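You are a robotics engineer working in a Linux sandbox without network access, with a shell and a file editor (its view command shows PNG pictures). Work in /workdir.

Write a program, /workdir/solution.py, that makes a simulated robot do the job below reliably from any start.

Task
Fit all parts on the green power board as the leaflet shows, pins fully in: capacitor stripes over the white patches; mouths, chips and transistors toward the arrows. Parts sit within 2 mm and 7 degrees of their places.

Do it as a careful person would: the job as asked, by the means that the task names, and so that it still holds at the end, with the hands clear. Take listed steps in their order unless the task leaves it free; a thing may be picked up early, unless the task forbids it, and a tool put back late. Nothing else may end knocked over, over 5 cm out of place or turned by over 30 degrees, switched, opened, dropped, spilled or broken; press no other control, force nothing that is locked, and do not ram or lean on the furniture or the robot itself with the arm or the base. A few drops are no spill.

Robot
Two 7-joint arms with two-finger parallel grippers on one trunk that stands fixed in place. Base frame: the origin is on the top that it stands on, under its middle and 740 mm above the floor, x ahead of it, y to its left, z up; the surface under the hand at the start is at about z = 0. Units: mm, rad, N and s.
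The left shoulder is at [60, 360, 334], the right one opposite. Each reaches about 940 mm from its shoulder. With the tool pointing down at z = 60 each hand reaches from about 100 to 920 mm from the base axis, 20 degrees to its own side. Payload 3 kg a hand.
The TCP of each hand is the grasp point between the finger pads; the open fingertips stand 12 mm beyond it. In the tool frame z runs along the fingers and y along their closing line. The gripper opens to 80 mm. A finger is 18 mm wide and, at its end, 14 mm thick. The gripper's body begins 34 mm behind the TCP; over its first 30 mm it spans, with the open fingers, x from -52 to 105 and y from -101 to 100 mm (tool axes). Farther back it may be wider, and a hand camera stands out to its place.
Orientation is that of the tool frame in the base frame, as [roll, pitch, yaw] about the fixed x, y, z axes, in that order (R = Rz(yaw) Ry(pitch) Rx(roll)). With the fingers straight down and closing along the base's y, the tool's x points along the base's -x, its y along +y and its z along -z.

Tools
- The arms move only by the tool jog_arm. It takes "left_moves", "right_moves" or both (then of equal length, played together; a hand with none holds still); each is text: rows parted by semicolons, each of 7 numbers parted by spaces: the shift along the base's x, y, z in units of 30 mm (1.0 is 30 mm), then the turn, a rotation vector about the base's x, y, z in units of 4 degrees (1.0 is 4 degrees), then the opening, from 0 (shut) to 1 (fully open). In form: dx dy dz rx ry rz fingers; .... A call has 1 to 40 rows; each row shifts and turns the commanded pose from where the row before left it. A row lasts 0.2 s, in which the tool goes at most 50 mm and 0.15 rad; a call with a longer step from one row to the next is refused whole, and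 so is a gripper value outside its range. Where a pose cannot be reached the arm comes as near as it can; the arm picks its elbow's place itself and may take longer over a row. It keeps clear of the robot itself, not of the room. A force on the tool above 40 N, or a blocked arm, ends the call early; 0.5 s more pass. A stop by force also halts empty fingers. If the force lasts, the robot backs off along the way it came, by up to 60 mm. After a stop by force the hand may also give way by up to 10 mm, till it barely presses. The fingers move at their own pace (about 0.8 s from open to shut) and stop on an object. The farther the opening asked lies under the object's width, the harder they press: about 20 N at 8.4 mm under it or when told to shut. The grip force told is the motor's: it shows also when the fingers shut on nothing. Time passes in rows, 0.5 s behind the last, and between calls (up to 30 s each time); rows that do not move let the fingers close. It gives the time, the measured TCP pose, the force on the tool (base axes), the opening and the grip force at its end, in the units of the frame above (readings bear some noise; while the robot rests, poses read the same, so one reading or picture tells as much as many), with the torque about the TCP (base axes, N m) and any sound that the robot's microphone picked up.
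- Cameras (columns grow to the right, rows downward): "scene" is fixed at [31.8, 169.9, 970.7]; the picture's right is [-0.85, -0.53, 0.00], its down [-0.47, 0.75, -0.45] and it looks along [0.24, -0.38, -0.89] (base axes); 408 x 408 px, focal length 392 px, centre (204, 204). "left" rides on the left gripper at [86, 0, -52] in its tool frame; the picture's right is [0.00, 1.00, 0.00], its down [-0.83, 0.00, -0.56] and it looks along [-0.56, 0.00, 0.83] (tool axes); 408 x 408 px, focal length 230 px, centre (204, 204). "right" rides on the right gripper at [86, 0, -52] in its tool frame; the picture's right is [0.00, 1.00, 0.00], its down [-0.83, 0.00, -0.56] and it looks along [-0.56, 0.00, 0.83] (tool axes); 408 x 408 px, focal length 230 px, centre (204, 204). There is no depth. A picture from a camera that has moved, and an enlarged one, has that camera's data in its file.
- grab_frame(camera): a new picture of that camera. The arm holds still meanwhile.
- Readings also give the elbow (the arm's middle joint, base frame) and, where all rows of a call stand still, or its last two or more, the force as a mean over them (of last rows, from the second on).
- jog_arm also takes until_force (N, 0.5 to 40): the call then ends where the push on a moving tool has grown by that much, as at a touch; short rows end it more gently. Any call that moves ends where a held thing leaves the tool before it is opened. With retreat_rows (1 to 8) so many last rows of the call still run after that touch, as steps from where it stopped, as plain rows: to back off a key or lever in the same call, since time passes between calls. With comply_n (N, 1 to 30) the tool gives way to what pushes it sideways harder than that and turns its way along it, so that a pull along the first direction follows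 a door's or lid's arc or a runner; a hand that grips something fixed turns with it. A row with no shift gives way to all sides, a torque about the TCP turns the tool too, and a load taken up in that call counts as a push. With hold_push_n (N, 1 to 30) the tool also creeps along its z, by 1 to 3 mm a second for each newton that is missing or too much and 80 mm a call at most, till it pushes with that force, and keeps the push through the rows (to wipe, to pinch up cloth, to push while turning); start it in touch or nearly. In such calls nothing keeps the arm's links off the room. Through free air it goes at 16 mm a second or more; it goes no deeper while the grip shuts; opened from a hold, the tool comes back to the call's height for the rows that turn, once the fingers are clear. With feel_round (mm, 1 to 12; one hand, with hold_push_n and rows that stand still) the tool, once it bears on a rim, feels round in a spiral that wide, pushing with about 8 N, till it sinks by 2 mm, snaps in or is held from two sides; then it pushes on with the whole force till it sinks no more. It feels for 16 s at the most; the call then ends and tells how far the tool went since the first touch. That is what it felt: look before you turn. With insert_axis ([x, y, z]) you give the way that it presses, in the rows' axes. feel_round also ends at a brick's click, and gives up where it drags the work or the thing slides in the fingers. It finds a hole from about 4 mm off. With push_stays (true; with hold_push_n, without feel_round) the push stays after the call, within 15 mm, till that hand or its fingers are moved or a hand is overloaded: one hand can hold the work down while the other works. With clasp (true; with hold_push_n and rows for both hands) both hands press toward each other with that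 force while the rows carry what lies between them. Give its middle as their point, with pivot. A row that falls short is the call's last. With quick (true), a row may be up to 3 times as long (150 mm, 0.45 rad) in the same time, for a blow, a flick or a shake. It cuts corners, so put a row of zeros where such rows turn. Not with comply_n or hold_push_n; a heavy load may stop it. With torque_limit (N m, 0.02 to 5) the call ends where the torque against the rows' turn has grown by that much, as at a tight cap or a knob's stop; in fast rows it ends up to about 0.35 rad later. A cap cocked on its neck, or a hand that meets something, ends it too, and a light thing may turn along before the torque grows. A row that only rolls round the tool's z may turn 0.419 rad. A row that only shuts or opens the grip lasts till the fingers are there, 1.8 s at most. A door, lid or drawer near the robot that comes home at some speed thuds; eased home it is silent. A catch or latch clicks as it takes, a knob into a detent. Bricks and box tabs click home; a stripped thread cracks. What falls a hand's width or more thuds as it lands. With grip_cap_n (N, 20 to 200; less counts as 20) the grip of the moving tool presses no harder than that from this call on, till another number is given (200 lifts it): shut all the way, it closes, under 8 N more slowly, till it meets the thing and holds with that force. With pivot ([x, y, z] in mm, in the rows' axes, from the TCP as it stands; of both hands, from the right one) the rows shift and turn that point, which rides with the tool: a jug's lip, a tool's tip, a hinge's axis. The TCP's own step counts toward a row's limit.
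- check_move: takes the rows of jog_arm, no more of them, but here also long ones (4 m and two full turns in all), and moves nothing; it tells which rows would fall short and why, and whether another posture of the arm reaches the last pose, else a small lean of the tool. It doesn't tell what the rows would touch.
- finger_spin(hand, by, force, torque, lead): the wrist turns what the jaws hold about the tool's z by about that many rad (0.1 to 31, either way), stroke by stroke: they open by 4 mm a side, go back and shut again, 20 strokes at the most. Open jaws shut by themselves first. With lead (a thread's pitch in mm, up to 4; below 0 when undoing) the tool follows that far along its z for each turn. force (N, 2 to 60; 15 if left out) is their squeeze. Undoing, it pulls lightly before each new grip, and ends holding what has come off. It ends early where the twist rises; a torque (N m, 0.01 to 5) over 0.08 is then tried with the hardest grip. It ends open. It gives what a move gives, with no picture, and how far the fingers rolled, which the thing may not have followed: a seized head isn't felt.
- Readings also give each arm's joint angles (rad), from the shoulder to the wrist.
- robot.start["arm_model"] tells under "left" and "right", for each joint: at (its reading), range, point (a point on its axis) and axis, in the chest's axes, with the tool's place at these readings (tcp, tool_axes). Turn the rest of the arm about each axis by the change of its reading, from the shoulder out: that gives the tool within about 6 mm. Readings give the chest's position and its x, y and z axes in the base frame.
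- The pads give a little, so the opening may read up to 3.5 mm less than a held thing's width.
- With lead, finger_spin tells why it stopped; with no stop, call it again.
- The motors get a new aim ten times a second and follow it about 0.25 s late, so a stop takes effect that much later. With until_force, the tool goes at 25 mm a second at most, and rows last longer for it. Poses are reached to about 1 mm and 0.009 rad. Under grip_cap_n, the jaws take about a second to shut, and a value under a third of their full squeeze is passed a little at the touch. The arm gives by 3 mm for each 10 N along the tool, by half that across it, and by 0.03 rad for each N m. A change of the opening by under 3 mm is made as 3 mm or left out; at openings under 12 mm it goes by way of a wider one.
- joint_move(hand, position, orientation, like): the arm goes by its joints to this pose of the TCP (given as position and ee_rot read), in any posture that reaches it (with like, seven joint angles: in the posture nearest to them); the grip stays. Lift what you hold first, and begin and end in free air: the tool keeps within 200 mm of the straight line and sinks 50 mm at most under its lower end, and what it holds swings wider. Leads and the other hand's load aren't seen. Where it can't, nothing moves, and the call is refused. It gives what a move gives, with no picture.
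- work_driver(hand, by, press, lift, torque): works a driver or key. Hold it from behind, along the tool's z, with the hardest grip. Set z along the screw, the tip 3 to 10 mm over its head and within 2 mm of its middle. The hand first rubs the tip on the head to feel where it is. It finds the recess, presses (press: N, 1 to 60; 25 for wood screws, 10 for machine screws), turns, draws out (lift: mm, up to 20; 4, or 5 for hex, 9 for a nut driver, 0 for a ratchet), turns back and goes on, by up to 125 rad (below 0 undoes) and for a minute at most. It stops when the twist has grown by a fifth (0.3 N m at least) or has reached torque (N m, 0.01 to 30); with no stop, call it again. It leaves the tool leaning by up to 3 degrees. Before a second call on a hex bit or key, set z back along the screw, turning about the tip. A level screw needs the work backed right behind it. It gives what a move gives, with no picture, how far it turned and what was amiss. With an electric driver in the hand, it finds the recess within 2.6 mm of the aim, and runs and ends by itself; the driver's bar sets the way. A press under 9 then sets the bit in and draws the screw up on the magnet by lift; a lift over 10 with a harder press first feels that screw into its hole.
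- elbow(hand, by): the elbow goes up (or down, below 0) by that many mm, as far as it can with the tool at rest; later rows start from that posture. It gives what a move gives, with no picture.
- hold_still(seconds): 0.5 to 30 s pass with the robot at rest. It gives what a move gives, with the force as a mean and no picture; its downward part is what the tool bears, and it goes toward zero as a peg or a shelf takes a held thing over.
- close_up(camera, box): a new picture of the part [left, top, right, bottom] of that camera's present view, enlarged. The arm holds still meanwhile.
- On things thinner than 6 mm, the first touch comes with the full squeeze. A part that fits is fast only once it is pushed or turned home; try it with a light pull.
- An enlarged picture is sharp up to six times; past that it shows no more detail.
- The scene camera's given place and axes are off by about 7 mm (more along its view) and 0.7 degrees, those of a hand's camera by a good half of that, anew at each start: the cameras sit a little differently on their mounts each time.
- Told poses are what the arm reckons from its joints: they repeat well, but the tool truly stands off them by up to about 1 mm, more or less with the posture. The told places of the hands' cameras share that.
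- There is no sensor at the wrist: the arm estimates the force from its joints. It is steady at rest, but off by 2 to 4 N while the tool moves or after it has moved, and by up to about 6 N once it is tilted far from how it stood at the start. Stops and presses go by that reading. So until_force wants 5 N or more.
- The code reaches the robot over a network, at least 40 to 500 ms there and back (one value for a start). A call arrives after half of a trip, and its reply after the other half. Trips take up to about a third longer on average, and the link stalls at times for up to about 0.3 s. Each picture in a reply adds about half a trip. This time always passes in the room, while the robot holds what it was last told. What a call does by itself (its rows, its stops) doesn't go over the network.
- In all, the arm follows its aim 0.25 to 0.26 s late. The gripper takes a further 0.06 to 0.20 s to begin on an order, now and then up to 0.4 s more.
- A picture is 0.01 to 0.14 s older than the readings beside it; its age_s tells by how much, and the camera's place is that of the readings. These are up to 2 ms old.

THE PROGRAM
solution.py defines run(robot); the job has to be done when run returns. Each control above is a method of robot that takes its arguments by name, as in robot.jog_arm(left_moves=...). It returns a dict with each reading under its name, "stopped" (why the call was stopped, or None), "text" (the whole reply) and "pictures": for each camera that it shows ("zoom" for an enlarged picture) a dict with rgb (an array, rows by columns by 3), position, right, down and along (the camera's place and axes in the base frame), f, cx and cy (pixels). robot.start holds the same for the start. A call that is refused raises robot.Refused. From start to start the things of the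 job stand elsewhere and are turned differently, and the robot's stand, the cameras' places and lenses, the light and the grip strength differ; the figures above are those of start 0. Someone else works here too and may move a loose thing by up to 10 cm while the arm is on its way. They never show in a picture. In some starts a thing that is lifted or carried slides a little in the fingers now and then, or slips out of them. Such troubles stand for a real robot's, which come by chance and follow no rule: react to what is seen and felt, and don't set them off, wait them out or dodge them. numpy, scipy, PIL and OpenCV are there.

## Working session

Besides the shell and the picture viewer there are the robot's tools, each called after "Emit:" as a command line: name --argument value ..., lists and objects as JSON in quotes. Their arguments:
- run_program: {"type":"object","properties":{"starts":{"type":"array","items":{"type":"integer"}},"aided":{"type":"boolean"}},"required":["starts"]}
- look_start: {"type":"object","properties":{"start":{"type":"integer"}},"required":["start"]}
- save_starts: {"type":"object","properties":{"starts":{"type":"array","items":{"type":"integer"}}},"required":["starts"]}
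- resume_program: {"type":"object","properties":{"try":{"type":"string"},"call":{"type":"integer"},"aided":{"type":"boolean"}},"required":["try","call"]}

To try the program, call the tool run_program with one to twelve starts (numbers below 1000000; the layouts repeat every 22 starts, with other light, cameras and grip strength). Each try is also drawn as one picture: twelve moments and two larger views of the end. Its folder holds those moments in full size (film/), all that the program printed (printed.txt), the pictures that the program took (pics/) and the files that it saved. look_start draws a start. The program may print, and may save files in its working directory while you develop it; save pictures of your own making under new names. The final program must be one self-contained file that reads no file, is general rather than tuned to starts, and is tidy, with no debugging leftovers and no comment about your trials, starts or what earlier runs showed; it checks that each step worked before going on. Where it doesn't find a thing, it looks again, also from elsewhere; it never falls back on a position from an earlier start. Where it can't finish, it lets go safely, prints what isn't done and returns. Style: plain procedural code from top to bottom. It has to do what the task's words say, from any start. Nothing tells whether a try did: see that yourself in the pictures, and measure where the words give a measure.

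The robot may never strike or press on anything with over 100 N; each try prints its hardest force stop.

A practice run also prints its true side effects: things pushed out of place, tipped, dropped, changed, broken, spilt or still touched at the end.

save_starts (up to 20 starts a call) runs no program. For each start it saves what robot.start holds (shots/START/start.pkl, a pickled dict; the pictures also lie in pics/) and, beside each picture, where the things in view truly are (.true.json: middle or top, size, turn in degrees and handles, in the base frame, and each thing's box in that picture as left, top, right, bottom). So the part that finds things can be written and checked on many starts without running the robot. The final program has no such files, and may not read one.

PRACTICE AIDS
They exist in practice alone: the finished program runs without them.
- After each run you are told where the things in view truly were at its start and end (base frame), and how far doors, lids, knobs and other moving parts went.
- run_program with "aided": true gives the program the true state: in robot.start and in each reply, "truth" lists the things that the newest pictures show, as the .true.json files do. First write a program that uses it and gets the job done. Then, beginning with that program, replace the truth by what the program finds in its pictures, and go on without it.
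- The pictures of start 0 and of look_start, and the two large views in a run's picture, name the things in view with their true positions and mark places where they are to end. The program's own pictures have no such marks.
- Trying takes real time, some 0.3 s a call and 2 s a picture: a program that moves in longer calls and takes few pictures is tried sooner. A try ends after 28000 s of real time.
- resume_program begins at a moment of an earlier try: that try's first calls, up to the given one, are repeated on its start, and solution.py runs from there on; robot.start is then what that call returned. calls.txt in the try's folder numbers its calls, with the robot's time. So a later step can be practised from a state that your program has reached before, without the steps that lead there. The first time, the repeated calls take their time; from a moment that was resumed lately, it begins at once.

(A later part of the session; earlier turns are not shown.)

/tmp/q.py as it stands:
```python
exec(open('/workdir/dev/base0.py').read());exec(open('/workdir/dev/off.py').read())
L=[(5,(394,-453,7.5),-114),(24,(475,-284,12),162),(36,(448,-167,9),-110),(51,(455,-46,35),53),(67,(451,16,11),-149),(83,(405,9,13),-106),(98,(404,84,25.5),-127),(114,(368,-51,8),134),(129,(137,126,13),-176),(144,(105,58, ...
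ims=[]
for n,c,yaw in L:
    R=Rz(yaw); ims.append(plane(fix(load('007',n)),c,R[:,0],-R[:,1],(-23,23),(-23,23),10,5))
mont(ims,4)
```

```bash
cd /workdir; python3 dev/l.py 033_start68:11:0:12 033_start68:16:0:16; python3 dev/l.py 033_start68:16:118:40 ; python3 dev/l.py 033_start73:3:0:150
```

```text
## 033_start68:11:0:12 174
762 ===== 11 small capacitor | 764 EX <84 51 8 t90 s156 c0.89 e0.45 p0.94> p161 | 764 G {l move w16+10 c5.9 z0 sl90 cl-0} | 769 LA None p162 | 769 make_room (84 51 8) None | 773 EX <84 52 8 t90 s151 c0.88 e0.41 p0.94> p163 | 773 G {l move w16+10 c5.9 z0 sl90 cl-0} | 777 LA None p164 | 777 make_room (84 52 8) None | 781 EX <84 52 8 t90 s154 c0.89 e0.42 p0.95> p165 | 781 G {l move w16+10 c6.0 z0 sl90 cl-0} | 785 LA None p166
## 033_start68:16:0:16 232
1067 ===== 16 large capacitor | 1071 EX <451 456 12 t91 s153 c0.69 e0.37 p00> None p231 | 1073 EX <253 313 12 t96 s175 c0.60 e0.41 p00> None p232 | 1076 EX <514 233 12 t90 s260 c0.85 e0.38 p0.74> p233 cpu9 | 1076 G {r moveR w29+10 c2.4 z16 sl105 cl22} | 1083 LA None p234 | 1085 EX <439 305 12 t91 s197 c0.69 e0.34 p0.15> None p235 | 1085 move_away <439 305 12 t91 s197 c0.69 e0.34 p0.15> F p235 | 1085 make_room (514 233 12) None p235 | 1087 EX <300 319 13 t86 s179 c0.64 e0.26 p00> None p236 | 1089 EX <513 232 12 t90 s264 c0.87 e0.42 p0.86> p237 | 1089 G {r moveR w29+10 c2.4 z16 sl105 cl31} | 1092 LA None p238 | 1092 make_room (513 232 12) None | 1094 EX <513 232 12 t90 s269 c0.88 e0.42 p0.93> p239 | 1094 G {r moveR w29+10 c2.4 z16 sl104 cl32}
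## 033_start68:16:118:40 232
1502 LA None p354 | 1502 make_room (513 231 12) None | 1502 RESULT 16 F 131s EX14 make_room14 | 1505 sits 0 355 T | 1505 sits 3 355 T | 1505 sits 5 355 T | 1505 sits 8 355 T | 1505 sits 12 355 F | 1505 sits 15 355 F | 1507 sits 12 356 T | 1507 sits 15 356 T | 1509 sits 1 357 T | 1509 sits 9 357 F | 1509 sits 10 357 T | 1509 sits 14 357 F | 1509 sits 17 357 T | 1511 sits 9 358 T | 1511 sits 14 358 T | 1513 sits 2 359 T | 1513 sits 4 359 T | 1513 sits 6 359 T | 1513 sits 7 359 T | 1513 sits 13 359 T | 1513 sits 18 359 T | 1515 check_board None p355 | 1628 ===== 16 large capacitor | 1631 EX <514 232 12 t91 s265 c0.86 e0.39 p0.78> p389 | 1631 G {r moveR w30+10 c2.4 z16 sl106 cl23} | 1637 LA None p390 | 1637 make_room (514 232 12) None | 1639 EX <513 232 12 t90 s267 c0.87 e0.41 p0.82> p391 | 1639 G {r moveR w29+10 c2.4 z16 sl105 cl142} | 1642 LA None p392 | 1642 make_room (513 232 12) None | 1644 EX <513 233 12 t90 s264 c0.87 e0.39 p0.86> p393 | 1644 G {r moveR w29+10 c2.4 z16 sl105 cl32} | 1647 LA None p394 | 1647 make_room (513 233 12) None | 1649 EX <513 232 12 t90 s265 c0.87 e0.42 p0.73> p395 | 1649 G {r moveR w29+10 c2.4 z16 sl105 cl142}
## 033_start73:3:0:150 276
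213 ===== 3 fuse holder | 217 EX <454 457 6 t92 s137 c0.94 e0.31 p00> None p55 | 220 EX <483 -347 6 t93 s180 c0.89 e0.53 p0.86> p56 | 220 G {r moveR w32+10 c5.3 z1 sl93 cl87} | 226 LA <483 -347 6 t91 s319 c0.75 e0.44 p0.85> p57 | 226 G {r moveR w31+10 c5.4 z1 sl91 cl88} | 230 TH T g16.3/25.4 N37 | 238 PD | 241 EX <440 -40 7 t90 s500 c1.00 e1.00 p00> None p58 | 243 EX <388 -268 8 t180 s34 c0.65 e0.28 p00> None p59 | 245 EX <15 -42 8 t176 s66 c0.76 e0.13 p00> None p60 | 247 EX <14 38 6 t89 s61 c0.57 e0.16 p00> None p61 | 251 EX <-88 -232 6 t91 s27 c0.42 e0.18 p01> None p62 | 251 REFUSED joint_move right [-162. -186. 659.] it found no way there; nothing moved | 256 EX <292 302 13 t1 s-6 c0.12 e0.10 p00> None p63 | 258 EX <438 -345 9 t172 s62 c0.48 e0.31 p01> None p64 | 260 EX <151 234 9 t176 s61 c0.56 e0.24 p01> None p65 | 262 EX <440 304 16 t87 s40 c0.57 e0.23 p0.21> None p66 | 264 EX <320 375 6 t90 s10 c0.69 e0.14 p00> None p67 | 267 EX <155 -483 16 t91 s12 c0.40 e0.16 p03> None p68 | 270 EX <306 316 6 t92 s37 c0.35 e0.15 p00> None p69 | 273 EX <175 -594 8 t179 s11 c0.23 e0.15 p00> None p70 | 276 EX <230 24 6 t89 s17 c0.28 e0.12 p00> None p71 | 278 EX <213 -190 6 t91 s26 c0.35 e07 p00> None p72 | 282 EX <240 35 6 t90 s9 c0.43 e0.20 p00> None p74 | 299 survey None p75 | 301 EX <208 -219 6 t88 s130 c0.94 e0.16 p00> None p83 | 303 EX <202 -199 6 t90 s29 c0.92 e0.12 p00> None p84 | 305 EX <421 -332 6 t95 s15 c0.25 e0.13 p00> None p85 | 309 EX <-76 186 8 t179 s2 c0.20 e08 p00> None p86 | 314 EX <442 304 16 t86 s20 c0.26 e0.25 p0.17> None p87 | 317 EX <155 -484 16 t90 s-0 c0.27 e0.15 p02> None p88 | 320 EX <175 -594 8 t179 s10 c0.21 e0.17 p00> None p89 | 323 EX <304 311 13 t1 s15 c0.22 e09 p00> None p90 | 351 survey None p92 cpu10 | 354 EX <428 646 13 t179 s137 c1.00 e0.68 p03>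 p101 | 354 G {l HO w32+10 c1.8 z2 sl160 cl-90} | 357 LA <429 645 8 t177 s233 c0.84 e0.48 p01> p102 | 357 G {l HO w32+10 c1.8 z1 sl160 cl-90} | 362 TH F g42.2/21.6 N0 | 364 EX <428 645 13 t180 s138 c1.00 e0.71 p02> p103 | 364 G {l HO w12+10 c2.2 z-5 sl160 cl-0} | 367 LA <428 644 14 t179 s256 c0.94 e0.62 p02> p104 | 367 G {l HO w12+10 c2.3 z-5 sl160 cl-0} | 370 TH T g11.5/21.6 N38 | 377 MH [105 106] None | 378 hand_over {l HO w12+10 c2.3 z-5 sl160 cl-0} g11.5/30.7 N38 p105 | 386 PD | 388 EX <440 -41 13 t177 s136 c1.00 e0.67 p02> p107 | 388 G {l HO w32+10 c1.7 z2 sl160 cl-90} | 392 LA <441 -41 8 t176 s223 c0.81 e0.45 p02> p108 | 392 G {l HO w32+10 c1.7 z0 sl160 cl-90} | 395 TH F g41.5/30.7 N0 | 397 EX <440 -41 13 t180 s137 c1.00 e0.68 p03> p109 | 397 G {l HO w32+10 c1.8 z2 sl160 cl90} | 401 LA <438 -41 8 t176 s234 c0.85 e0.48 p01> p110 | 401 G {l HO w32+10 c1.8 z1 sl160 cl90} | 406 TH F g42.2/30.7 N0 | 408 EX <440 -42 13 t179 s138 c1.00 e0.71 p02> p111 | 408 G {r HO w32+10 c1.8 z2 sl160 cl90} | 413 LA <442 -41 8 t176 s218 c0.79 e0.47 p01> p112 | 413 G {r HO w32+10 c1.8 z-2 sl160 cl-90} | 416 TH F g42.2/41.5 N0 | 418 EX <440 -42 13 t180 s137 c1.00 e0.70 p00> p113 | 418 G {r HO w32+10 c1.8 z2 sl160 cl90} | 421 LA <439 -41 8 t175 s220 c0.80 e0.47 p00> p114 | 421 G {r HO w32+10 c1.8 z1 sl160 cl-90} | 424 TH F g42.2/41.5 N0 | 426 EX <440 -41 13 t180 s135 c1.00 e0.67 p01> p115 | 426 G {l HO w12+10 c2.2 z-5 sl160 cl-0} | 430 LA <441 -40 8 t169 s242 c0.98 e0.52 p01> p116 | 430 G {l HO w12+10 c2.1 z0 sl160 cl180} | 434 TH T g12.0/41.5 N37 | 442 MH [117 118] None | 443 hand_over {l HO w12+10 c2.1 z0 sl160 cl180} g12.0/30.7 N38 p117 | 451 PD | 453 EX <441 -37 13 t180 s137 c1.00 e0.67 p03> p119 | 453 G {l HO w12+10 c2.3 z-5 sl160 cl180} | 456 LA <441 -37 10 t170 s252 c0.99 e0.54 p02>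 p120 | 456 G {l HO w12+10 c2.8 z-5 sl160 cl180} | 460 LA <441 -36 8 t175 s230 c0.91 e0.49 p02> p121 | 460 G {l HO w12+10 c2.3 z-5 sl160 cl180} | 463 TH T g12.0/30.7 N38 | 471 MH [122 123] None | 472 hand_over {l HO w12+10 c2.3 z-5 sl160 cl180} g12.0/30.7 N38 p122 | 480 PD | 482 EX <441 -39 13 t177 s138 c1.00 e0.69 p03> p124 | 482 G {l HO w12+10 c2.2 z-5 sl160 cl-0} | 485 LA <441 -39 14 t178 s256 c0.94 e0.62 p02> p125 | 485 G {l HO w12+10 c2.3 z-5 sl160 cl-0} | 488 TH T g11.5/30.7 N38 | 496 MH [126 127] None | 497 hand_over {l HO w12+10 c2.3 z-5 sl160 cl-0} g11.5/30.7 N38 p126 | 505 PD | 507 EX <439 -41 13 t178 s137 c1.00 e0.70 p01> p128 | 507 G {l HO w12+10 c2.2 z-5 sl160 cl-0} | 510 LA <440 -42 15 t176 s249 c0.94 e0.57 p02> p129 | 510 G {l HO w12+10 c2.2 z-5 sl160 cl-0} | 513 TH T g11.5/30.7 N38 | 520 MH [130 131] {l HO w12+10 c2.2 z-10 sl161 cl1} | 523 TH F g11.5/30.7 N38 | 532 MH [132 133] None | 533 hand_over {l HO w12+10 c2.2 z-10 sl161 cl1} g11.5/20.6 N38 p130 | 542 PD | 545 EX <442 -39 13 t180 s135 c1.00 e0.66 p01> p134 | 545 G {l HO w32+10 c1.8 z2 sl160 cl90} | 549 LA <441 -40 8 t177 s225 c0.84 e0.44 p01> p135 | 549 G {l HO w32+10 c1.8 z1 sl160 cl-90} | 554 TH F g42.2/20.6 N0 | 556 EX <442 -40 13 t180 s136 c1.00 e0.67 p02> p136 | 556 G {l HO w32+10 c1.8 z2 sl160 cl-90} | 559 LA <443 -40 8 t177 s221 c0.80 e0.43 p01> p137 | 559 G {l HO w32+10 c2.0 z0 sl160 cl-90} | 564 TH F g42.2/20.6 N0 | 566 EX <442 -40 13 t178 s137 c1.00 e0.69 p01> p138 | 566 G {r HO w32+10 c1.8 z2 sl160 cl-90} | 571 LA <443 -39 8 t176 s192 c0.70 e0.38 p05> p139 | 571 G {r HO w32+10 c2.1 z0 sl160 cl90} | 574 TH F g42.2/41.5 N0 | 574 RESULT 3 F 800s EX39 put_down6 survey2 | 1513 ===== 3 fuse holder | 1515 EX <441 -38 13 t180 s140 c1.00 e0.73 p02> p333 | 1515 G {l HO w32+10 c1.8 z2 sl160 cl-90} |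 1518 LA <442 -39 8 t177 s222 c0.79 e0.45 p01> p334 | 1518 G {l HO w32+10 c2.0 z1 sl160 cl90} | 1523 TH F g42.2/60 N0 | 1525 EX <442 -39 13 t180 s137 c1.00 e0.68 p02> p335 | 1525 G {r HO w32+10 c1.8 z2 sl160 cl-90} | 1530 LA <444 -39 8 t177 s223 c0.83 e0.44 p01> p336 | 1530 G {r HO w32+10 c1.8 z1 sl160 cl-90} | 1535 TH F g42.2/42.2 N0 | 1537 EX <443 -39 13 t180 s137 c1.00 e0.69 p00> p337 | 1537 G {l HO w32+10 c1.8 z2 sl160 cl90} | 1542 LA <441 -40 8 t176 s231 c0.84 e0.47 p01> p338 | 1542 G {l HO w32+10 c1.8 z1 sl160 cl90} | 1547 TH F g42.2/42.2 N0 | 1549 EX <442 -39 13 t4 s136 c0.98 e0.41 p00> p339 | 1549 G {l seat w12+10 c0.6 z15 sl0 cl-0} | 1552 LA <443 -41 8 t176 s224 c0.86 e0.54 p02> p340 | 1552 G {l HO w12+10 c2.8 z-8 sl160 cl180} | 1555 TH T g11.8/42.2 N38 | 1562 MH [341 342] None | 1563 hand_over {l HO w12+10 c2.8 z-8 sl160 cl180} g11.8/31.2 N38 p341 | 1571 PD | 1573 EX <441 2 13 t4 s137 c0.99 e0.41 p00> p343 | 1573 G {r seat w12+10 c0.6 z15 sl0 cl180} | 1580 LA <441 0 8 t176 s228 c0.89 e0.53 p01> p344 | 1580 G {r HO w32+10 c2.5 z0 sl160 cl90} | 1585 LA <440 2 8 t176 s228 c0.81 e0.49 p01> p345 | 1585 G {r HO w32+10 c1.8 z1 sl160 cl90}
```

```bash
cd /workdir; cat dev/q.py; OMP_NUM_THREADS=1 python3 dev/q.py 4 033_start68:161,162,237,238 033_start73:57,58,101,102,107,108,339,343
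```

```text
exec(open('/workdir/dev/o.py').read())
# q.py COLS run:n run:n ... ; run:tag picks all pics with that tag
ims=[]; cols=int(sys.argv[1]); sz=min(408,1224//cols); Ds={}
for a in sys.argv[2:]:
    run,ns=a.split(':'); D=Ds.setdefault(run,None) or dump(run); Ds[run]=D
    for n in ns.split(','):
        idx=[int(n)] if n.isdigit() else list(range(int(n.split('-')[0]),int(n.split('-')[1])+1)) if n[0].isdigit() else [i for i,p in enumerate(list.__iter__(D['pics'])) if p['tag']==n]
        for i in idx:
            p=D['pics'][i]; im=cv2.resize((255*(p['rgb']/255.)**.75).astype(np.uint8),(sz,sz),interpolation=cv2.INTER_AREA)
            cv2.putText(im,'%s:%d %s %s'%(run.split('start')[-1],i,p['hand'][0],p['tag']),(2,14),0,.5,(255,255,0)); ims.append(im)
mont(ims[:30],cols)
```

View /workdir/v/a.png

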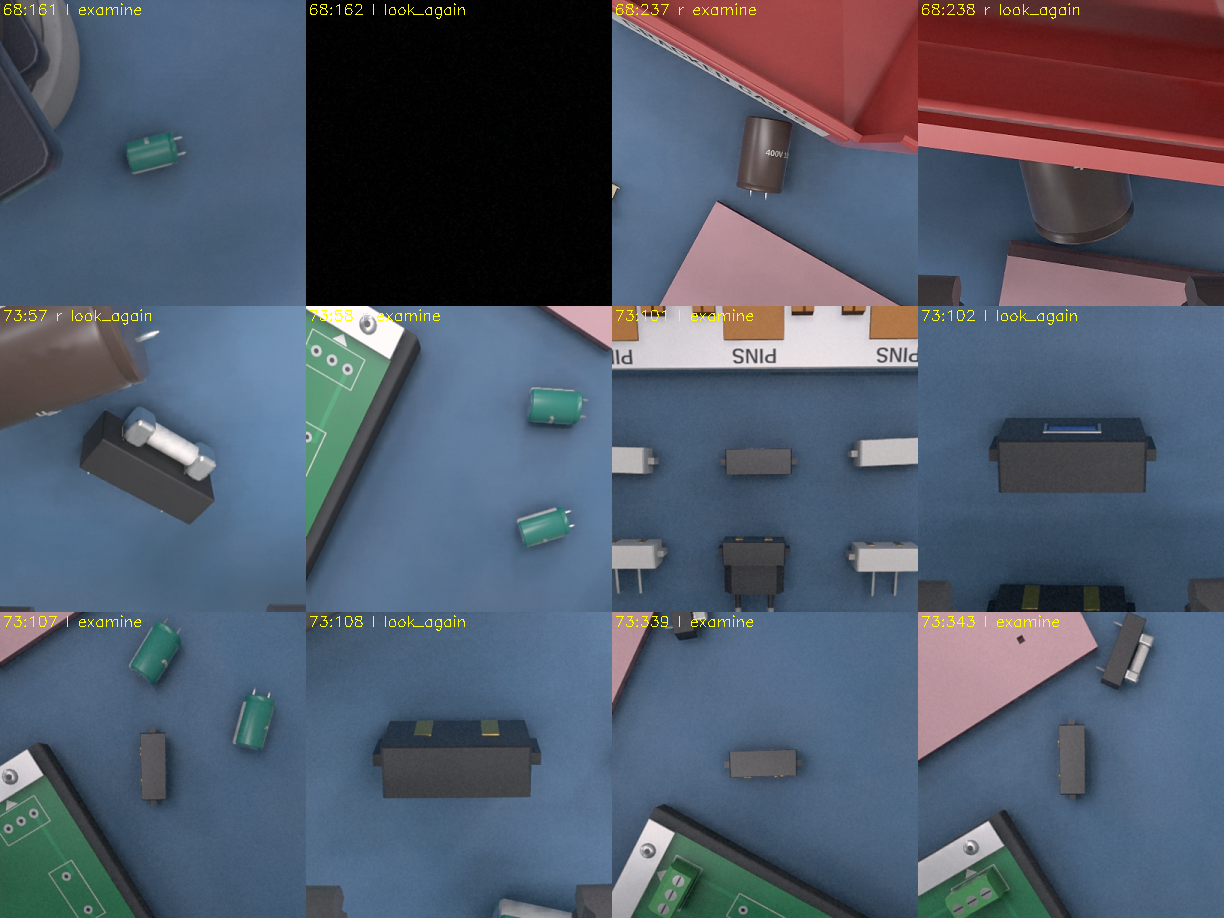

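```bash
cd /workdir; cat src/p4_cam.py | sed -n 1,120p; cat src/p5_fit.py
```

```text
# ---------------------------------------------------------------- pictures

def read_mounts():
    """Where the cameras sit on the hands, as told; calibrate() corrects this."""
    S["mount"], S["lens"], S["balance"] = {}, {}, {}
    for hand in HANDS:
        picture = S["robot"].start["pictures"][hand]
        camera = shift(*picture["position"])
        axes = np.array([picture["right"], picture["down"], picture["along"]]).T
        camera[:3, :3] = Rotation.from_matrix(axes).as_matrix()
        S["mount"][hand] = inverse(tool(hand)) @ camera
        S["lens"][hand] = dict(f=picture["f"], centre=np.array([picture["cx"], picture["cy"]]),
                               size=picture["rgb"].shape[0])
        S["balance"][hand] = np.ones(3)


def project(view, points):
    """Pixel positions (pixel middles are whole numbers) of points."""
    p = carry(inverse(view["camera"]), points)
    return view["centre"] + view["f"] * p[..., :2] / np.maximum(p[..., 2:], 1)


def on_level(view, pixels, z):
    """Where the rays through these pixels meet a level plane."""
    flat = (np.asarray(pixels, float) - view["centre"]) / view["f"]
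    rays = np.concatenate([flat, np.ones_like(flat[..., :1])], -1) @ view["camera"][:3, :3].T
    return view["camera"][:3, 3] + rays * (z - view["camera"][2, 3]) / rays[..., 2:]


def photograph(hand, target, radius):
    """An enlarged picture of all within a radius of a point, by the hand's camera as it stands."""
    lens = dict(S["lens"][hand], camera=tool(hand) @ S["mount"][hand])
    depth = carry(inverse(lens["camera"]), target)[2]
    half = np.clip(lens["f"] * radius / depth, lens["size"] / 12, lens["size"] / 2)
    middle = np.clip(project(lens, target), half, lens["size"] - half)
    box = [int(round(x)) for x in (*(middle - half), *(middle + half))]
    picture = command("close_up", camera=hand, box=box)["pictures"]["zoom"]
    rgb = np.clip(picture["rgb"] * S["balance"][hand], 0, 255).astype(np.float32)
    blinds = [(tool(h), finger_pack(round(gap(h)))) for h in HANDS if apart(tool(h), shift(*target))[0] < 150]
    return mark_bench(dict(rgb=rgb, camera=lens["camera"], f=picture["f"], hand=hand, tool=tool(hand), gap=gap(hand),
                           centre=np.array([picture["cx"], picture["cy"]]) - 0.5,
                           blinds=blinds + ([(S["board"], CARRIER)] if "board" in S else [])))


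def finger_pack(opening):
    return packed([block("black", b[0:2], b[2:4], b[4:6])[1] for b in finger_boxes(opening, opening) + [-0.6, 0.6] * 3])


def sample(image, pixels, border=cv2.BORDER_REPLICATE):
    pixels = pixels.astype(np.float32)
    return cv2.remap(image, pixels[..., 0], pixels[..., 1], cv2.INTER_LINEAR, borderMode=border)


def viewpoints(hand, target, distance, elevation):
    """Tool poses from which the hand's camera sees a point, with their costs, the cheapest first."""
    found = []
    for bearing in range(0, 360, 30) if elevation < 90 else (0,):
        eye = target + distance * carry(turn("z", bearing) @ turn("y", elevation), [-1, 0, 0])
        if "heights" in S and headroom(np.linspace(target, eye, 12)[3:], 0) < 0:
            continue
        for heading, lean in itertools.product(range(0, 360, 30), (0, 20, 45)):
            T = turn("z", heading) @ turn("y", lean) @ DOWN
            T = placed(T, eye - T[:3, :3] @ S["mount"][hand][:3, 3])
            off = angle((T @ S["mount"][hand])[:3, 2], unit(target - eye))
            work = effort(hand, [T]) if off < 30 and hand_is_clear(hand, T, 20) else None
            if work is not None:
                found.append((work + off / 40 + lean / 100 + 0.2 * np.abs(posture(hand, T) - joints(hand)).max(), T))
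    return sorted(found, key=lambda item: item[0])


def look(target, radius, stands):
    """A picture of a point from the first of these distances and elevations that a camera gets to, or None."""
    for distance, elevation in stands:
        options = [(cost + 0.7 * (hand != S["working"]), hand, T) for hand in HANDS if not S["held"][hand]
                   for cost, T in viewpoints(hand, np.asarray(target, float), distance, elevation)[:2]]
        for cost, hand, T in sorted(options, key=lambda item: item[0]):
            if cost < 4.5:
                work_with(hand)
                if travel(hand, T):
                    return photograph(hand, target, radius)
    return None


# ---------------------------------------------------------------- finding the board

def holes(numbers):
    """The holes of these places that show as light rings, in the board's frame."""
    pins = [carry(place_pose(n), [*pin, 0]) for n in numbers for pin in PINS[PLACES[n][0]]
            if not (PLACES[n][0] in ("small capacitor", "large capacitor") and pin[1] < 0)]
    return np.array(pins)


def find_rings(view, middle, radius):
    """The solder rings that a picture shows on the board's level, around a point."""
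    steps = np.arange(-radius, radius, 0.25)
    x, y = np.meshgrid(middle[0] + steps, middle[1] + steps, indexing="ij")
    flat = sample(view["rgb"][..., 0], project(view, np.stack([x, y, np.full_like(x, BOARD_TOP)], -1)))
    r = np.hypot(*np.mgrid[-14:15, -14:15]) / 4
    ring = cv2.GaussianBlur(((r > 1.1) & (r < 2.3)).astype(np.float32), (0, 0), 1.4)
    match = cv2.matchTemplate(flat, ring, cv2.TM_CCOEFF_NORMED)
    strong = (match > 0.62) & (cv2.matchTemplate(flat, ring, cv2.TM_CCOEFF) > 1000) & (match == grown(match, 10))
    found = []
    for i, j in np.argwhere(strong[1:-1, 1:-1]) + 1:
        fine = [(a - c) / (2 * (a - 2 * b + c) - 1e-9) for a, b, c in (match[i - 1:i + 2, j], match[i, j - 1:j + 2])]
        found.append([x[i + 14, 0] + fine[0] / 4, y[0, j + 14] + fine[1] / 4, BOARD_TOP])
    return np.array(found).reshape(-1, 3)


def pair_up(expected, rings, reach, tolerance, scales=(1,)):
    """Indices of the holes and rings that agree, after the common shift and scale on which most of them do."""
    found = [((), ())]
    for scale in scales if len(rings) else ():
        offsets = (rings + (scale - 1) * (rings - rings.mean(0)))[None, :, :2] - expected[:, None, :2]
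        i, j = np.nonzero(np.linalg.norm(offsets, axis=2) < reach)
        if len(i):
            near = np.linalg.norm(offsets[i, j][:, None] - offsets[i, j], axis=2) < tolerance
            best = near[np.argmax(near.sum(1) - np.linalg.norm(offsets[i, j], axis=1) / (2 * reach))]
            found.append((i[best], j[best]))
    return max(found, key=lambda pairs: len(pairs[0]))

# ---------------------------------------------------------------- fitting a model to pictures

ON_BENCH = (4, 4, 0.5, 0.05, 0.05, 0.3)  # how far a first guess of a loose part's pose is trusted


def likeness(rgb, paint):
    """How well colours agree with a paint (a name, or an array of numbers): 0 to 1."""
    number = PAINT_NAMES.index(paint) if isinstance(paint, str) else paint
    hue, pale, deep, width, dark, bright = np.moveaxis(PAINT_TABLE[number], -1, 0)
    r, g, b = np.moveaxis(rgb, -1, 0)
    value = np.maximum(np.maximum(r, g), b)
    x, y = r - (g + b) / 2, (g - b) * 0.866
    cos, sin = np.cos(np.radians(hue)), np.sin(np.radians(hue))
    along, across = x * cos + y * sin, np.abs(y * cos - x * sin)
    off = np.maximum(np.maximum(pale * value - along, along - deep * value), 0) ** 2
    off += np.maximum(across - width * value, 0) ** 2
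    off = off / (1.5 + 0.035 * value) ** 2 + np.maximum(np.maximum(dark - value, value - bright), 0) ** 2 / 150
    return np.exp(-off / 2)


def mark_bench(view):
    """Adds to a view where it shows the foam pads, and how much each pixel looks like bare mat or foam."""
    rgb = cv2.GaussianBlur(view["rgb"], (0, 0), 0.8)
    mat, foam = likeness(rgb, "mat"), likeness(rgb, "foam")
    dimmest = 0.75 * np.median(rgb[mat > 0.5, 2]) if (mat > 0.5).mean() > 0.1 else 70
    count, labels, stats, _ = cv2.connectedComponentsWithStats(
        cv2.morphologyEx(((foam > 0.5) & (rgb[..., 0] > dimmest)).astype(np.uint8), cv2.MORPH_OPEN, disc(3)))
    view["pads"] = np.zeros(mat.shape, np.uint8)
    for label in range(1, count):
        if stats[label, 4] > 300 * (view["f"] / view["camera"][2, 3]) ** 2:
            cv2.fillConvexPoly(view["pads"], cv2.convexHull(cv2.findNonZero((labels == label).astype(np.uint8))), 1)
    if view["pads"].any():
        foam *= (rgb[..., 0] > 0.5 * np.median(rgb[view["pads"] > 0, 0])) * cv2.dilate(view["pads"], disc(3))
        mat = np.maximum(mat, foam)
    view["bare"] = mat
    return view


def disc(radius):
    return cv2.getStructuringElement(cv2.MORPH_ELLIPSE, (2 * int(round(radius)) + 1,) * 2)


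def gain(rgb, bare, paint):
    """What it counts for a pose that it puts this paint on these colours."""
    return likeness(rgb, paint) * (1.5 - bare) - 0.5 - 0.3 * bare


def in_sight(model, pose, view, points):
    """Which points of a part a picture shows: neither the part itself nor a blind is in the way."""
    eye = carry(inverse(pose), view["camera"][:3, 3])
    pixels = project(view, carry(pose, points))
    seen = (pixels > 3).all(1) & (pixels < len(view["rgb"]) - 4).all(1) & (first_hit(model["pack"], eye, points)[1] < 0.4)
    for T, pack in view["blinds"]:
        seen &= first_hit(pack, carry(inverse(T), view["camera"][:3, 3]), carry(inverse(T) @ pose, points))[1] < 0
    return seen


def profiles(pose, view, points, along, reach):
    """The colours on short lines across edges: their directions in space, steps in mm, and colours."""
    points, along = carry(pose, points), along @ pose[:3, :3].T
    rays = points - view["camera"][:3, 3]
    across = unit(np.cross(along, rays))
    step = max(0.15, 0.7 * np.linalg.norm(rays, axis=1).mean() / view["f"])
    steps = np.arange(-int(reach / step) - 8, int(reach / step) + 9) * step
    lines = points[:, None] + steps[:, None] * across[:, None]
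    colours = sum(sample(view["rgb"], project(view, lines + k * along[:, None])) for k in (-0.45, 0, 0.45)) / 3
    return points, across, steps, colours


def best_peaks(steps, strength, evidence, reach):
    """On each line the place of the likeliest peak, and its evidence."""
    before, at, after = strength[:, :-2], strength[:, 1:-1], strength[:, 2:]
    evidence = evidence[:, 1:-1] * (at >= before) * (at > after)
    rows, k = np.arange(len(at)), (evidence * np.exp(-0.5 * (steps[1:-1] / reach * 1.5) ** 2)).argmax(1)
    before, at, after = before[rows, k], at[rows, k], after[rows, k]
    fine = np.clip((after - before) / np.maximum(2 * (2 * at - before - after), 1e-6), -0.5, 0.5)
    return steps[k + 1] + fine * (steps[1] - steps[0]), evidence[rows, k]


def measure_edges(model, pose, view, reach):
    """Points on the visible edges, directions across them, how far off they show, and the evidence."""
    eye, edges = carry(inverse(pose), view["camera"][:3, 3]), model["edges"]
    toward = unit(eye - edges[:, :3])
    one, two = (edges[:, 6:9] * toward).sum(1), (edges[:, 9:12] * toward).sum(1)
    sharp = (edges[:, 6:9] * edges[:, 9:12]).sum(1) < 0.75
    useful = ((one > 0) != (two > 0)) | (sharp & (np.minimum(one, two) > 0.12))
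    edges = edges[useful & (np.abs((edges[:, 3:6] * toward).sum(1)) < 0.9)]
    edges = edges[in_sight(model, pose, view, edges[:, :3])]
    if not len(edges):
        return np.zeros((0, 8))
    points, across, steps, colours = profiles(pose, view, edges[:, :3], edges[:, 3:6], reach)
    colours = (colours[:, :-1] + colours[:, 1:]) / 2
    jump = np.linalg.norm(colours[:, 5:-3] - colours[:, 3:-5], axis=2)
    sides = [(colours[:, 1:-7] + colours[:, 2:-6]) / 2, (colours[:, 6:-2] + colours[:, 7:-1]) / 2]
    solids = [first_hit(model["pack"], eye, edges[:, :3] + k * across @ pose[:3, :3])[0] for k in (-0.45, 0.45)]
    paints = [model["paints"][np.where(a < 0, b, a)][:, None] for a, b in (solids, solids[::-1])]
    evidence = jump / (jump + 5 + 0.06 * np.maximum(*sides).max(2))
    for side, solid, paint in zip(sides, solids, paints):
        like, floor = likeness(side, paint), np.where(paint == MIRROR, 0.6, 0.12)
        evidence *= np.where(solid[:, None] < 0, 1 - 0.7 * like * (1 - likeness(side, "mat")), floor + (1 - floor) * like)
    off, evidence = best_peaks((steps[4:-5] + steps[5:-4]) / 2, jump, evidence, reach)
    return np.c_[points, across, off, evidence][np.maximum(*solids) >= 0]


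def measure_pins(model, pose, view, reach):
    """The same for the pins, which show as thin lines that differ from both their sides."""
    pins = model["pins"][in_sight(model, pose, view, model["pins"])]
    if not len(pins):
        return np.zeros((0, 8))
    points, across, steps, colours = profiles(pose, view, pins, np.tile([0, 0, 1.0], (len(pins), 1)), reach + 1)
    wide, half = min(7, int(round(1.0 / (steps[1] - steps[0])))), max(1, int(0.46 / (steps[1] - steps[0])))
    at = np.arange(7, len(steps) - 7)
    ridge = np.mean([np.minimum(*(np.linalg.norm(colours[:, at + k] - colours[:, at + side], axis=2)
                                  for side in (-wide, wide))) for k in range(-half, half + 1)], axis=0)
    off, evidence = best_peaks(steps[at], ridge, ridge ** 2 / (ridge ** 2 + 25 ** 2), reach)
    return np.c_[points, across, off, evidence]


def shifted(view, wobble):
    """The view with its camera moved by its share of the error between the arms' reckonings."""
    return dict(view, camera=shift(*(view.get("slack", np.zeros((3, 3))) @ wobble)) @ view["camera"])


def refine(kind, pose, views, reaches=(3, 2, 1.2, 0.7), wobble=(0, 0, 0), trust=(4, 4, 4, 0.3, 0.3, 0.3), prior=None):
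    """Moves a pose till the part's edges and pins lie on those of the pictures."""
    model, wobble = MODELS[kind], np.array(wobble, float)
    prior = (pose if prior is None else prior) @ shift(*model["middle"])
    firm = np.r_[1 / np.array(trust), 1, 1, 1] ** 2
    for reach in reaches:
        middle, rows = carry(pose, model["middle"]), []
        for view in views:
            for measure, weight in ((measure_edges, 1), (measure_pins, 2)):
                m = measure(model, pose, shifted(view, wobble), reach)
                rows.append(np.c_[m[:, 3:6], np.cross(m[:, :3] - middle, m[:, 3:6]),
                                  -m[:, 3:6] @ view.get("slack", np.zeros((3, 3))), m[:, 6], weight * m[:, 7]])
        rows = np.vstack(rows)
        J, off, evidence = rows[:, :9], rows[:, 9], rows[:, 10]
        pull, x = np.r_[difference(pose @ shift(*model["middle"]), prior), -wobble], np.zeros(9)
        for scale in reach * np.array([1, 0.6, 0.4, 0.3]):
            w = 4 * evidence / (1 + ((off - J @ x) / scale) ** 2) ** 2
            x = np.linalg.solve(J.T * w @ J + np.diag(firm), J.T @ (w * off) + firm * pull)
        pose = twist(x[3:6], middle + x[:3]) @ shift(*-middle) @ pose
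        wobble = wobble + x[6:]
    return judge(kind, pose, views, wobble)


def judge(kind, pose, views, wobble=np.zeros(3)):
    """How well a pose explains the pictures: a sum, and the shares of colours, edges and pins that agree."""
    model, colours, edges, pins = MODELS[kind], [], [], []
    for view in views:
        view, skin = shifted(view, wobble), model["skin"]
        toward = unit(carry(inverse(pose), view["camera"][:3, 3]) - skin[:, :3])
        facing = (toward * skin[:, 3:6]).sum(1)
        mirrored = (2 * facing[:, None] * skin[:, 3:6] - toward) @ pose[:3, :3].T @ view.get("up", (0, 0, 1))
        telling = (facing > 0.1) & ((skin[:, 7] != MIRROR) | (mirrored > 0))  # bright metal that mirrors the bench isn't
        skin, facing = skin[telling], facing[telling]
        seen = in_sight(model, pose, view, skin[:, :3])
        if seen.any():
            pixels = project(view, carry(pose, skin[seen, :3]))[None]
            gains = gain(sample(view["rgb"], pixels), sample(view["bare"], pixels), skin[seen, 7].astype(int))[0]
            colours.append(np.c_[gains, (skin[:, 6] * facing)[seen]])
        for found, measure in ((edges, measure_edges), (pins, measure_pins)):
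            m = measure(model, pose, view, 0.6)
            found.append(m[:, 7] * np.exp(-0.5 * (m[:, 6] / 0.35) ** 2))
    colours, edges, pins = np.vstack(colours + [[0, 1]]), np.concatenate(edges), np.concatenate(pins)
    return dict(kind=kind, pose=pose, wobble=wobble, colours=np.average(colours[:, 0], weights=colours[:, 1]),
                edges=edges.sum() / max(len(edges), 1), pins=pins.sum() / max(len(pins), 1),
                score=0.3 * colours[:, 0] @ colours[:, 1] + (edges - 0.2).sum() + 4 * (pins - 0.3).sum())


def attitudes(tilts, step):
    """Orientations of a part: a group with all headings for each side that may be up."""
    return [[turn("z", heading) @ turn("x", tilt) @ turn("z", roll) for heading in range(0, 360, 15)] for tilt in tilts
            for roll in (range(0, 360, step) if 0 < tilt < 180 else [0])]


RESTING = attitudes((0, 90, 180), 90)
LEANING = attitudes((20, 45, 70, 115, 150), 45)


def match_templates(kind, view, spot, reach, groups):
    """For each group of orientations the one, and the place near the spot, that suits a picture best."""
    model, cell, half = MODELS[kind], 1.4, 22
    eye = view["camera"][:3, 3]
    depth, ahead = np.linalg.norm(spot - eye), unit(spot - eye)
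    right = unit(np.cross(view["camera"][:3, 1], ahead))
    axes = np.array([right, np.cross(ahead, right), ahead])
    steps = np.arange(-int(reach / cell) - half, int(reach / cell) + half + 1) * cell
    plane = spot + np.stack(np.meshgrid(steps, steps), -1) @ axes[:2]
    pixels = project(view, plane)
    rgb = sample(cv2.GaussianBlur(view["rgb"], (0, 0), 0.25 * cell * view["f"] / depth), pixels)
    inside = ((pixels > 0) & (pixels < len(view["rgb"]))).all(2)
    gains = {paint: (gain(rgb, sample(view["bare"], pixels), paint) * inside).astype(np.float32) for paint in set(model["paints"])}
    found = []
    for group in groups:
        tries = []
        for T in group:
            R = axes @ T[:3, :3]
            skin = model["skin"][model["skin"][:, 3:6] @ R[2] < 0.1]
            p = (skin[:, :3] - model["middle"] - 0.4 * skin[:, 3:6]) @ R.T
            order = np.argsort(-p[:, 2])
            cells = np.rint(p[order, :2] / (1 + p[order, 2:] / depth) / cell).astype(int) + half
            template = np.full((2 * half + 1,) * 2, -1)
            template[cells[:, 1], cells[:, 0]] = skin[order, 7]
            total = sum(cv2.matchTemplate(G, (template == paint).astype(np.float32), cv2.TM_CCORR) for paint, G in gains.items())
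            _, best, _, (i, j) = cv2.minMaxLoc(total)
            tries.append((best, placed(T, plane[j + half, i + half]) @ shift(*-model["middle"])))
        found.append(max(tries, key=lambda item: item[0]))
    return sorted(found, key=lambda item: -item[0])


def set_down(kind, pose, eye):
    """The pose moved along the line of sight till the part rests on the bench."""
    model = MODELS[kind]
    for _ in range(2):
        body, tips, middle = (carry(pose, p) for p in (model["skin"][::5, :3], model["tips"], model["middle"]))
        level = BOARD_TOP if 0 < S["furniture"][map_cells(middle)] < 30 else 0
        under = np.maximum(FOAM_TOP * S["foam"][map_cells(body[:, None] + 2 * BALL[::2])].min(1), level)
        in_holes = any(PLACES[n][0] == kind and np.linalg.norm((S["board"] @ place_pose(n) - pose)[:2, 3]) < 4
                       for n in range(len(PLACES)))
        sink = min(np.percentile(body[:, 2] - under, 2), tips[:, 2].min() - level + PIN_LENGTH * in_holes)
        pose = shift(*(middle - eye) * sink / (eye - middle)[2]) @ pose
    return pose


def rests(fit):
    """Whether a pose is one in which the part stays by itself on a level top."""
    up = fit["pose"][2, :3]
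    return np.abs(up).max() > 0.98 or fit["kind"] in ROUND and abs(up[2]) < 0.15


def merit(fit):
    return fit["score"] * (1 if rests(fit) else 0.85)


def twins(kind, pose, flips):
    """The poses in which a part would have much the same outline."""
    middle = shift(*MODELS[kind]["middle"])
    rolls = range(0, 360, 20) if kind in ROUND else (0, 180)
    return [pose @ middle @ turn("x", flip) @ turn("z", roll) @ inverse(middle) for flip in flips for roll in rolls]


def best_twin(fit, views, doubt=0, flips=(0, 180), **options):
    """The fit turned the way round that explains the pictures best, if that is better by more than the doubt."""
    kind = fit["kind"]
    fits = sorted((judge(kind, T, views, fit["wobble"]) for T in twins(kind, fit["pose"], flips)), key=lambda f: -f["score"])
    fits = [refine(kind, f["pose"], views, (1.5, 1, 0.7), f["wobble"], **options) for f in fits[:4]]
    return max(fits + [fit], key=lambda f: f["score"] - doubt * (apart(f["pose"], fit["pose"])[1] > 90))


def best_height(fit, views):
    """The fit to the first of two views, moved up along its line of sight to where the second has the part."""
    sight = views[0]["camera"][:3, 3] - carry(fit["pose"], MODELS[fit["kind"]]["middle"])
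    fits = [refine(fit["kind"], shift(*sight * up / sight[2]) @ fit["pose"], views, (3, 2)) for up in range(0, 40, 6)]
    best = refine(fit["kind"], max(fits, key=lambda f: f["score"])["pose"], views)
    return best if best["pose"][2, 3] > fit["pose"][2, 3] + 4 and convincing(best) else fit


def recognise(kind, view, spot, reach):
    """The likeliest fits of a loose part near a spot to one picture from above, the best first."""
    eye, fits = view["camera"][:3, 3], []
    for groups, count in ((RESTING, 4), (LEANING, 8)):
        rough = match_templates(kind, view, spot, reach, groups)[:count]
        some = [refine(kind, set_down(kind, T, eye), [view], trust=ON_BENCH) for _, T in rough]
        fits += [best_twin(f, [view], trust=ON_BENCH) for f in sorted(some, key=lambda f: -f["score"])[:2]]
    return sorted(fits, key=merit, reverse=True)
```

```bash
cd /workdir; python3 dev/l.py 033_start81:16:0:34 033_start87:15:0:75 033_start71:7:0:28; grep STOP runs/033_start81/log.txt | tail -4 | cut -c1-260;  grep -h "40 N" runs/033_start{73,86}/log.txt | cut -c1-260
```

```text
## 033_start81:16:0:34 136
1219 ===== 16 large capacitor | 1221 EX <576 29 34 t87 s79 c0.66 e0.33 p00> None p233 cpu8 | 1223 EX <376 84 34 t90 s1 c0.22 e0.52 p00> None p234 cpu8 | 1225 EX <408 -181 22 t0 s152 c0.86 e0.36 p00> p235 | 1225 G {l seat w25+10 c0.1 z15 sl0 cl-45} | 1229 LA <414 -182 21 t20 s309 c0.42 e0.53 p00> p236 | 1229 G {l seat w25+10 c1.1 z17 sl12 cl-45} | 1232 TH T g24.2/59.8 N36 | 1244 MH [237 238 239] {l seat w25+10 c1.1 z16 sl12 cl-44} | 1257 STOP jog_arm peck  in row 1 (left hand): the force on the tool passed its limit at 44 N (the readings are from afte | 1261 STOP jog_arm peck  in row 1 (left hand): the force on the tool passed its limit at 45 N (the readings are from afte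 | 1267 STOP jog_arm peck  in row 1 (left hand): the force on the tool passed its limit at 42 N (the readings are from afte | 1285 STOP jog_arm peck  in row 1 (left hand): the force on the tool passed its limit at 45 N (the readings are from afte | 1289 STOP jog_arm peck  in row 1 (left hand): the force on the tool passed its limit at 47 N (the readings are from afte | 1295 STOP jog_arm peck  in row 1 (left hand): the force on the tool passed its limit at 45 N (the readings are from afte | 1301 STOP jog_arm peck  in row 1 (left hand): the force on the tool passed its limit at 44 N (the readings are from afte | 1307 STOP jog_arm peck  in row 1 (left hand): the force on the tool passed its limit at 42 N (the readings are from afte | 1313 STOP jog_arm peck  in row 1 (left hand): the force on the tool passed its limit at 40 N (the readings are from afte | 1322 STOP jog_arm peck  in row 4 (left hand): the force on the tool passed its limit at 42 N (the readings are from afte | 1328 STOP jog_arm peck  in row 3 (left hand): the force on the tool passed its limit at 40 N (the readings are from afte | 1334 STOP jog_arm peck  in row 2 (left hand): the force on the tool passed its limit at 41 N (the readings are from afte | 1337 STOP jog_arm peck  in row 1 (left hand): the force on the tool passed its limit at 46 N (the readings are from afte | 1343 STOP jog_arm peck  in row 1 (left hand): the force on the tool passed its limit at 48 N (the readings are from afte | 1349 STOP jog_arm peck  in row 1 (left hand): the force on the tool passed its limit at 49 N (the readings are from afte | 1359 peck F | 1360 set_in 16 F p240 | 1371 MH [242 243 244] None | 1371 inspect None g23.3/59.8 N36 p242 | 1383 PD cpu14 | 1385 EX <439 -59 18 t0 s189 c0.94 e0.52 p00> p245 | 1385 G {l seat w25+10 c0.1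 z15 sl0 cl-45} | 1388 LA <434 -61 23 t4 s137 c0.29 e0.26 p00> p246 | 1388 G {l seat w25+10 c0.2 z15 sl0 cl-45} | 1391 TH T g24.1/59.8 N36
## 033_start87:15:0:75 106
1110 ===== 15 large capacitor | 1110 travel left (-158 126 164) F | 1116 EX <-32 126 12 t98 s258 c0.74 e0.44 p0.82> p221 cpu10 | 1116 G {r moveR w36+10 c7.7 z15 sl143 cl-14} | 1119 LA <-33 126 13 t87 s523 c0.84 e0.43 p0.78> p222 | 1119 G {r moveR w31+10 c7.5 z5 sl127 cl-0} | 1121 follow r F M0.38 off [-4.5 0.2 0.4] F [-1.0, -1.7, 1.6] row 2 (row 2: the arm would meet the robot's body; short by | 1122 follow r F M0.38 off [ -0.1 0. -57.5] F [-0.6, -1.3, 0.8] row 1 (row 1: the arm would meet the other arm; short by  | 1123 REFUSED joint_move right [ 7. 139. 110.] it found no way there; nothing moved | 1125 follow r F M0.25 off [ 0.2 0.2 24.7] F [-0.9, -0.8, 1.5] row 2 (row 2: the arm would meet the robot's body; short b | 1125 travel right (7 139 50) F | 1125 G {l moveR w35+10 c15.0 z24 sl119 cl1} | 1133 follow l F M0.32 off [ 48.3 -47.4 50.8] F [2.9, -0.1, 3.2] row 6 (row 6: the arm would meet the robot's body; short | 1133 travel left (-16 144 60) F | 1133 G {r shove w0+0 c12.6 z-18 sl127 cl0} cpu18 | 1139 REFUSED joint_move right [ 32. 116. 148.] it found no way there; nothing moved | 1144 shove (-15 126 12) (-33 137 12) | 1151 EX <-44 137 12 t90 s300 c0.91 e0.54 p0.96> p223 | 1151 G {r moveR w26+10 c8.2 z21 sl139 cl-12} | 1152 REFUSED joint_move left [-92. 223. 666.] it found no way there; nothing moved | 1159 follow r F M0.56 off [ 15.5 -15.9 16.6] F [-0.2, 0, 3.0] row 2 (row 2: the arm would meet the robot's body; short b | 1159 travel right (-15 149 56) F | 1159 G {l shove w0+80 c25.1 z-35 sl90 cl168} cpu64 | 1162 travel left (12 125 79) F | 1162 G None cpu56 | 1165 EX <155 -266 20 t89 s251 c0.83 e0.41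 p0.76> p224 cpu14 | 1165 G {r shove w0+80 c5.2 z35 sl89 cl94} cpu17 | 1174 shove (142 -253 19) (187 -298 19) | 1180 EX <162 -313 12 t91 s323 c0.95 e0.60 p0.90> p225 | 1180 G {r shove w0+80 c29.2 z36 sl129 cl-1} cpu9 | 1185 LA <162 -313 12 t91 s643 c0.96 e0.62 p0.90> p226 | 1185 G {r shove w0+80 c29.1 z-44 sl81 cl-146} | 1189 LA <162 -312 13 t96 s579 c0.85 e0.52 p0.87> p227 | 1189 G {r shove w0+80 c28.1 z34 sl126 cl-4} cpu9 | 1192 LA <162 -313 12 t90 s635 c0.95 e0.63 p0.91> p228 | 1192 G {r shove w0+80 c29.1 z-43 sl81 cl-144} | 1198 shove (162 -295 12) (162 -275 12) | 1203 EX <161 -312 12 t90 s308 c0.93 e0.52 p0.94> p229 | 1203 G {l shove w0+80 c28.8 z-43 sl80 cl-151} cpu9 | 1208 LA <162 -311 12 t91 s590 c0.88 e0.57 p0.69> p230 | 1208 G {r shove w0+80 c29.3 z37 sl129 cl33} cpu10 | 1214 LA <161 -312 12 t90 s627 c0.95 e0.60 p0.85> p231 | 1214 G {r shove w0+80 c29.3 z37 sl129 cl-2} cpu10 | 1219 shove (161 -294 12) (162 -274 12) | 1224 EX <161 -311 12 t90 s309 c0.93 e0.53 p0.93> p232 | 1224 G {l shove w0+80 c27.5 z56 sl132 cl-4} cpu10 | 1226 LA <161 -311 12 t90 s599 c0.96 e0.62 p0.81> p233 | 1226 G {l shove w0+80 c27.5 z56 sl132 cl-5} cpu10 | 1228 follow l F M0.20 9 off [2.3 3. 3.3] F [1.5, 0.4, 1.7] row 9 (row 9: the arm would meet the robot's body; short by 5 | 1229 shove (161 -293 12) (161 -293 12) | 1232 EX <161 -310 12 t90 s303 c0.96 e0.59 p0.48> p234 | 1232 G {l shove w0+80 c27.6 z-43 sl80 cl-99} cpu12 | 1236 LA <161 -311 12 t90 s584 c0.89 e0.58 p0.55> p235 | 1236 G {r shove w0+80 c25.7 z46 sl113 cl26} | 1241 LA <161 -310 12 t90 s630 c0.95 e0.64 p0.82> p236 | 1241 G {l shove w0+80 c27.7 z-43 sl80 cl-145} cpu10 | 1246 LA <161 -310 12 t91 s588 c0.86 e0.54 p0.90> p237 | 1246 G {l shove w0+80 c27.5 z-40 sl70 cl-151} cpu10 | 1251 shove (161 -292 13) (161 -266 13) | 1254 EX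 <160 -310 12 t89 s295 c0.97 e0.52 p0.49> p238 | 1254 G None | 1257 EX <390 406 12 t92 s196 c0.68 e0.38 p08> None p239 | 1259 EX <403 557 12 t91 s125 c0.59 e0.40 p00> None p240 | 1260 REFUSED joint_move left [ 92. 306. 590.] it found no way there; nothing moved | 1265 EX <-44 137 12 t90 s278 c0.81 e0.48 p0.73> p241 | 1265 G {l shove w0+0 c33.8 z40 sl99 cl118} cpu54 | 1270 LA <-44 138 12 t91 s517 c0.80 e0.47 p0.82> p242 | 1270 G {l shove w0+80 c10.3 z-42 sl112 cl168} cpu14 | 1279 REFUSED joint_move left [-40. 314. 628.] it found no way there; nothing moved | 1284 REFUSED joint_move left [ 40. 102. 116.] it found no way there; nothing moved | 1290 shove (-26 141 13) (-44 152 13) | 1290 travel left (-84 164 153) F | 1290 travel left (-147 151 145) F | 1291 follow l F M0.24 off [-86.3 0.2 -65.2] F [1.5, -1.4, 0.3] row 2 (row 2: the arm would meet the robot's body; short  | 1291 travel left (-175 121 164) F
## 033_start71:7:0:28 59
1051 ===== 7 drum inductor | 1053 EX <288 -989 9 t90 s157 c0.88 e0.64 p0.93> p131 | 1053 G {r move w18+10 c4.2 z11 sl90 cl-90} | 1056 LA <288 -989 8 t90 s359 c0.86 e0.64 p0.90> p132 | 1056 G {r move w18+10 c4.2 z11 sl90 cl-90} | 1059 TH T g59.7/16.5 N39 | 1068 PD | 1071 EX <200 -81 9 t90 s161 c0.87 e0.67 p0.97> p133 | 1071 G {l HO w18+10 c2.5 z-1 sl100 cl-90} | 1076 LA <201 -81 9 t90 s330 c0.71 e0.63 p0.95> p134 | 1076 G {l HO w18+10 c3.1 z0 sl90 cl90} | 1079 TH T g16.8/27.6 N39 | 1088 MH [135 136] {l HO w18+10 c3.1 z0 sl90 cl90} | 1091 TH T g16.8/16.8 N39 | 1093 hand_over {r seat w18 c1.8 z27 sl12 cl-150} g25.8/16.8 N39 p135 | 1101 MH [137 138 139] {r seat w18 c1.8 z27 sl12 cl-152} | 1195 peck F | 1196 set_in 7 F p140 | 1198 STOP joint_move inspect  (right hand): LOST;  [230. 360. 438.] [ 418. -172. 166.] | 1198 travel right (415 -158 168) F | 1198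 inspect None g59.7/0 N31 | 1208 EX <464 -361 9 t90 s4 c0.71 e0.54 p00> None p146 | 1210 EX <32 29 8 t90 s16 c0.43 e0.40 p00> None p147 | 1212 EX <273 -400 30 t90 s1 c0.30 e0.40 p00> None p148 | 1215 EX <528 -168 11 t180 s108 c0.89 e0.50 p0.98> p149 | 1215 G None | 1217 EX <528 -168 11 t180 s107 c0.86 e0.50 p0.98> p150 | 1217 G None
1449 2659   STOP jog_arm take_hold stopped in row 1 (left hand): the force on the tool passed its limit at 40 N (the readings are from after the  [442.  -1.  16.] [ 231. -359.  438.]
1507 2806   STOP jog_arm take_hold stopped in row 1 (left hand): the force on the tool passed its limit at 40 N (the readings are from after the  [442.   0.  15.] [ 231. -360.  438.]
1762 3455  RESULT 16 False 1251s examine16 put_down14 inspect15 STOP20
1783 3499  END [16, 17, 18] {'calibrate': 2, 'clear_narrows': 1, 'seating_grips': 18, 'examine': 45, 'choose_grip': 86, 'look_again': 43, 'take_hold': 54, 'measure_held': 50, 'own_fit': 68, 'inspect': 34, 'sight_place': 20, 'has_slipped': 35, 'peck': 18, 'set_
1671 3044   STOP jog_arm take_hold stopped in row 9 (left hand): the force on the tool passed its limit at 40 N (the readings are from after the  [442.   5.  15.] [ 230. -360.  438.]
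1168 2386   STOP jog_arm take_hold stopped in row 1 (left hand): the force on the tool passed its limit at 40 N (the readings are from after the  [440.  60.  16.] [ 230. -360.  438.]
```

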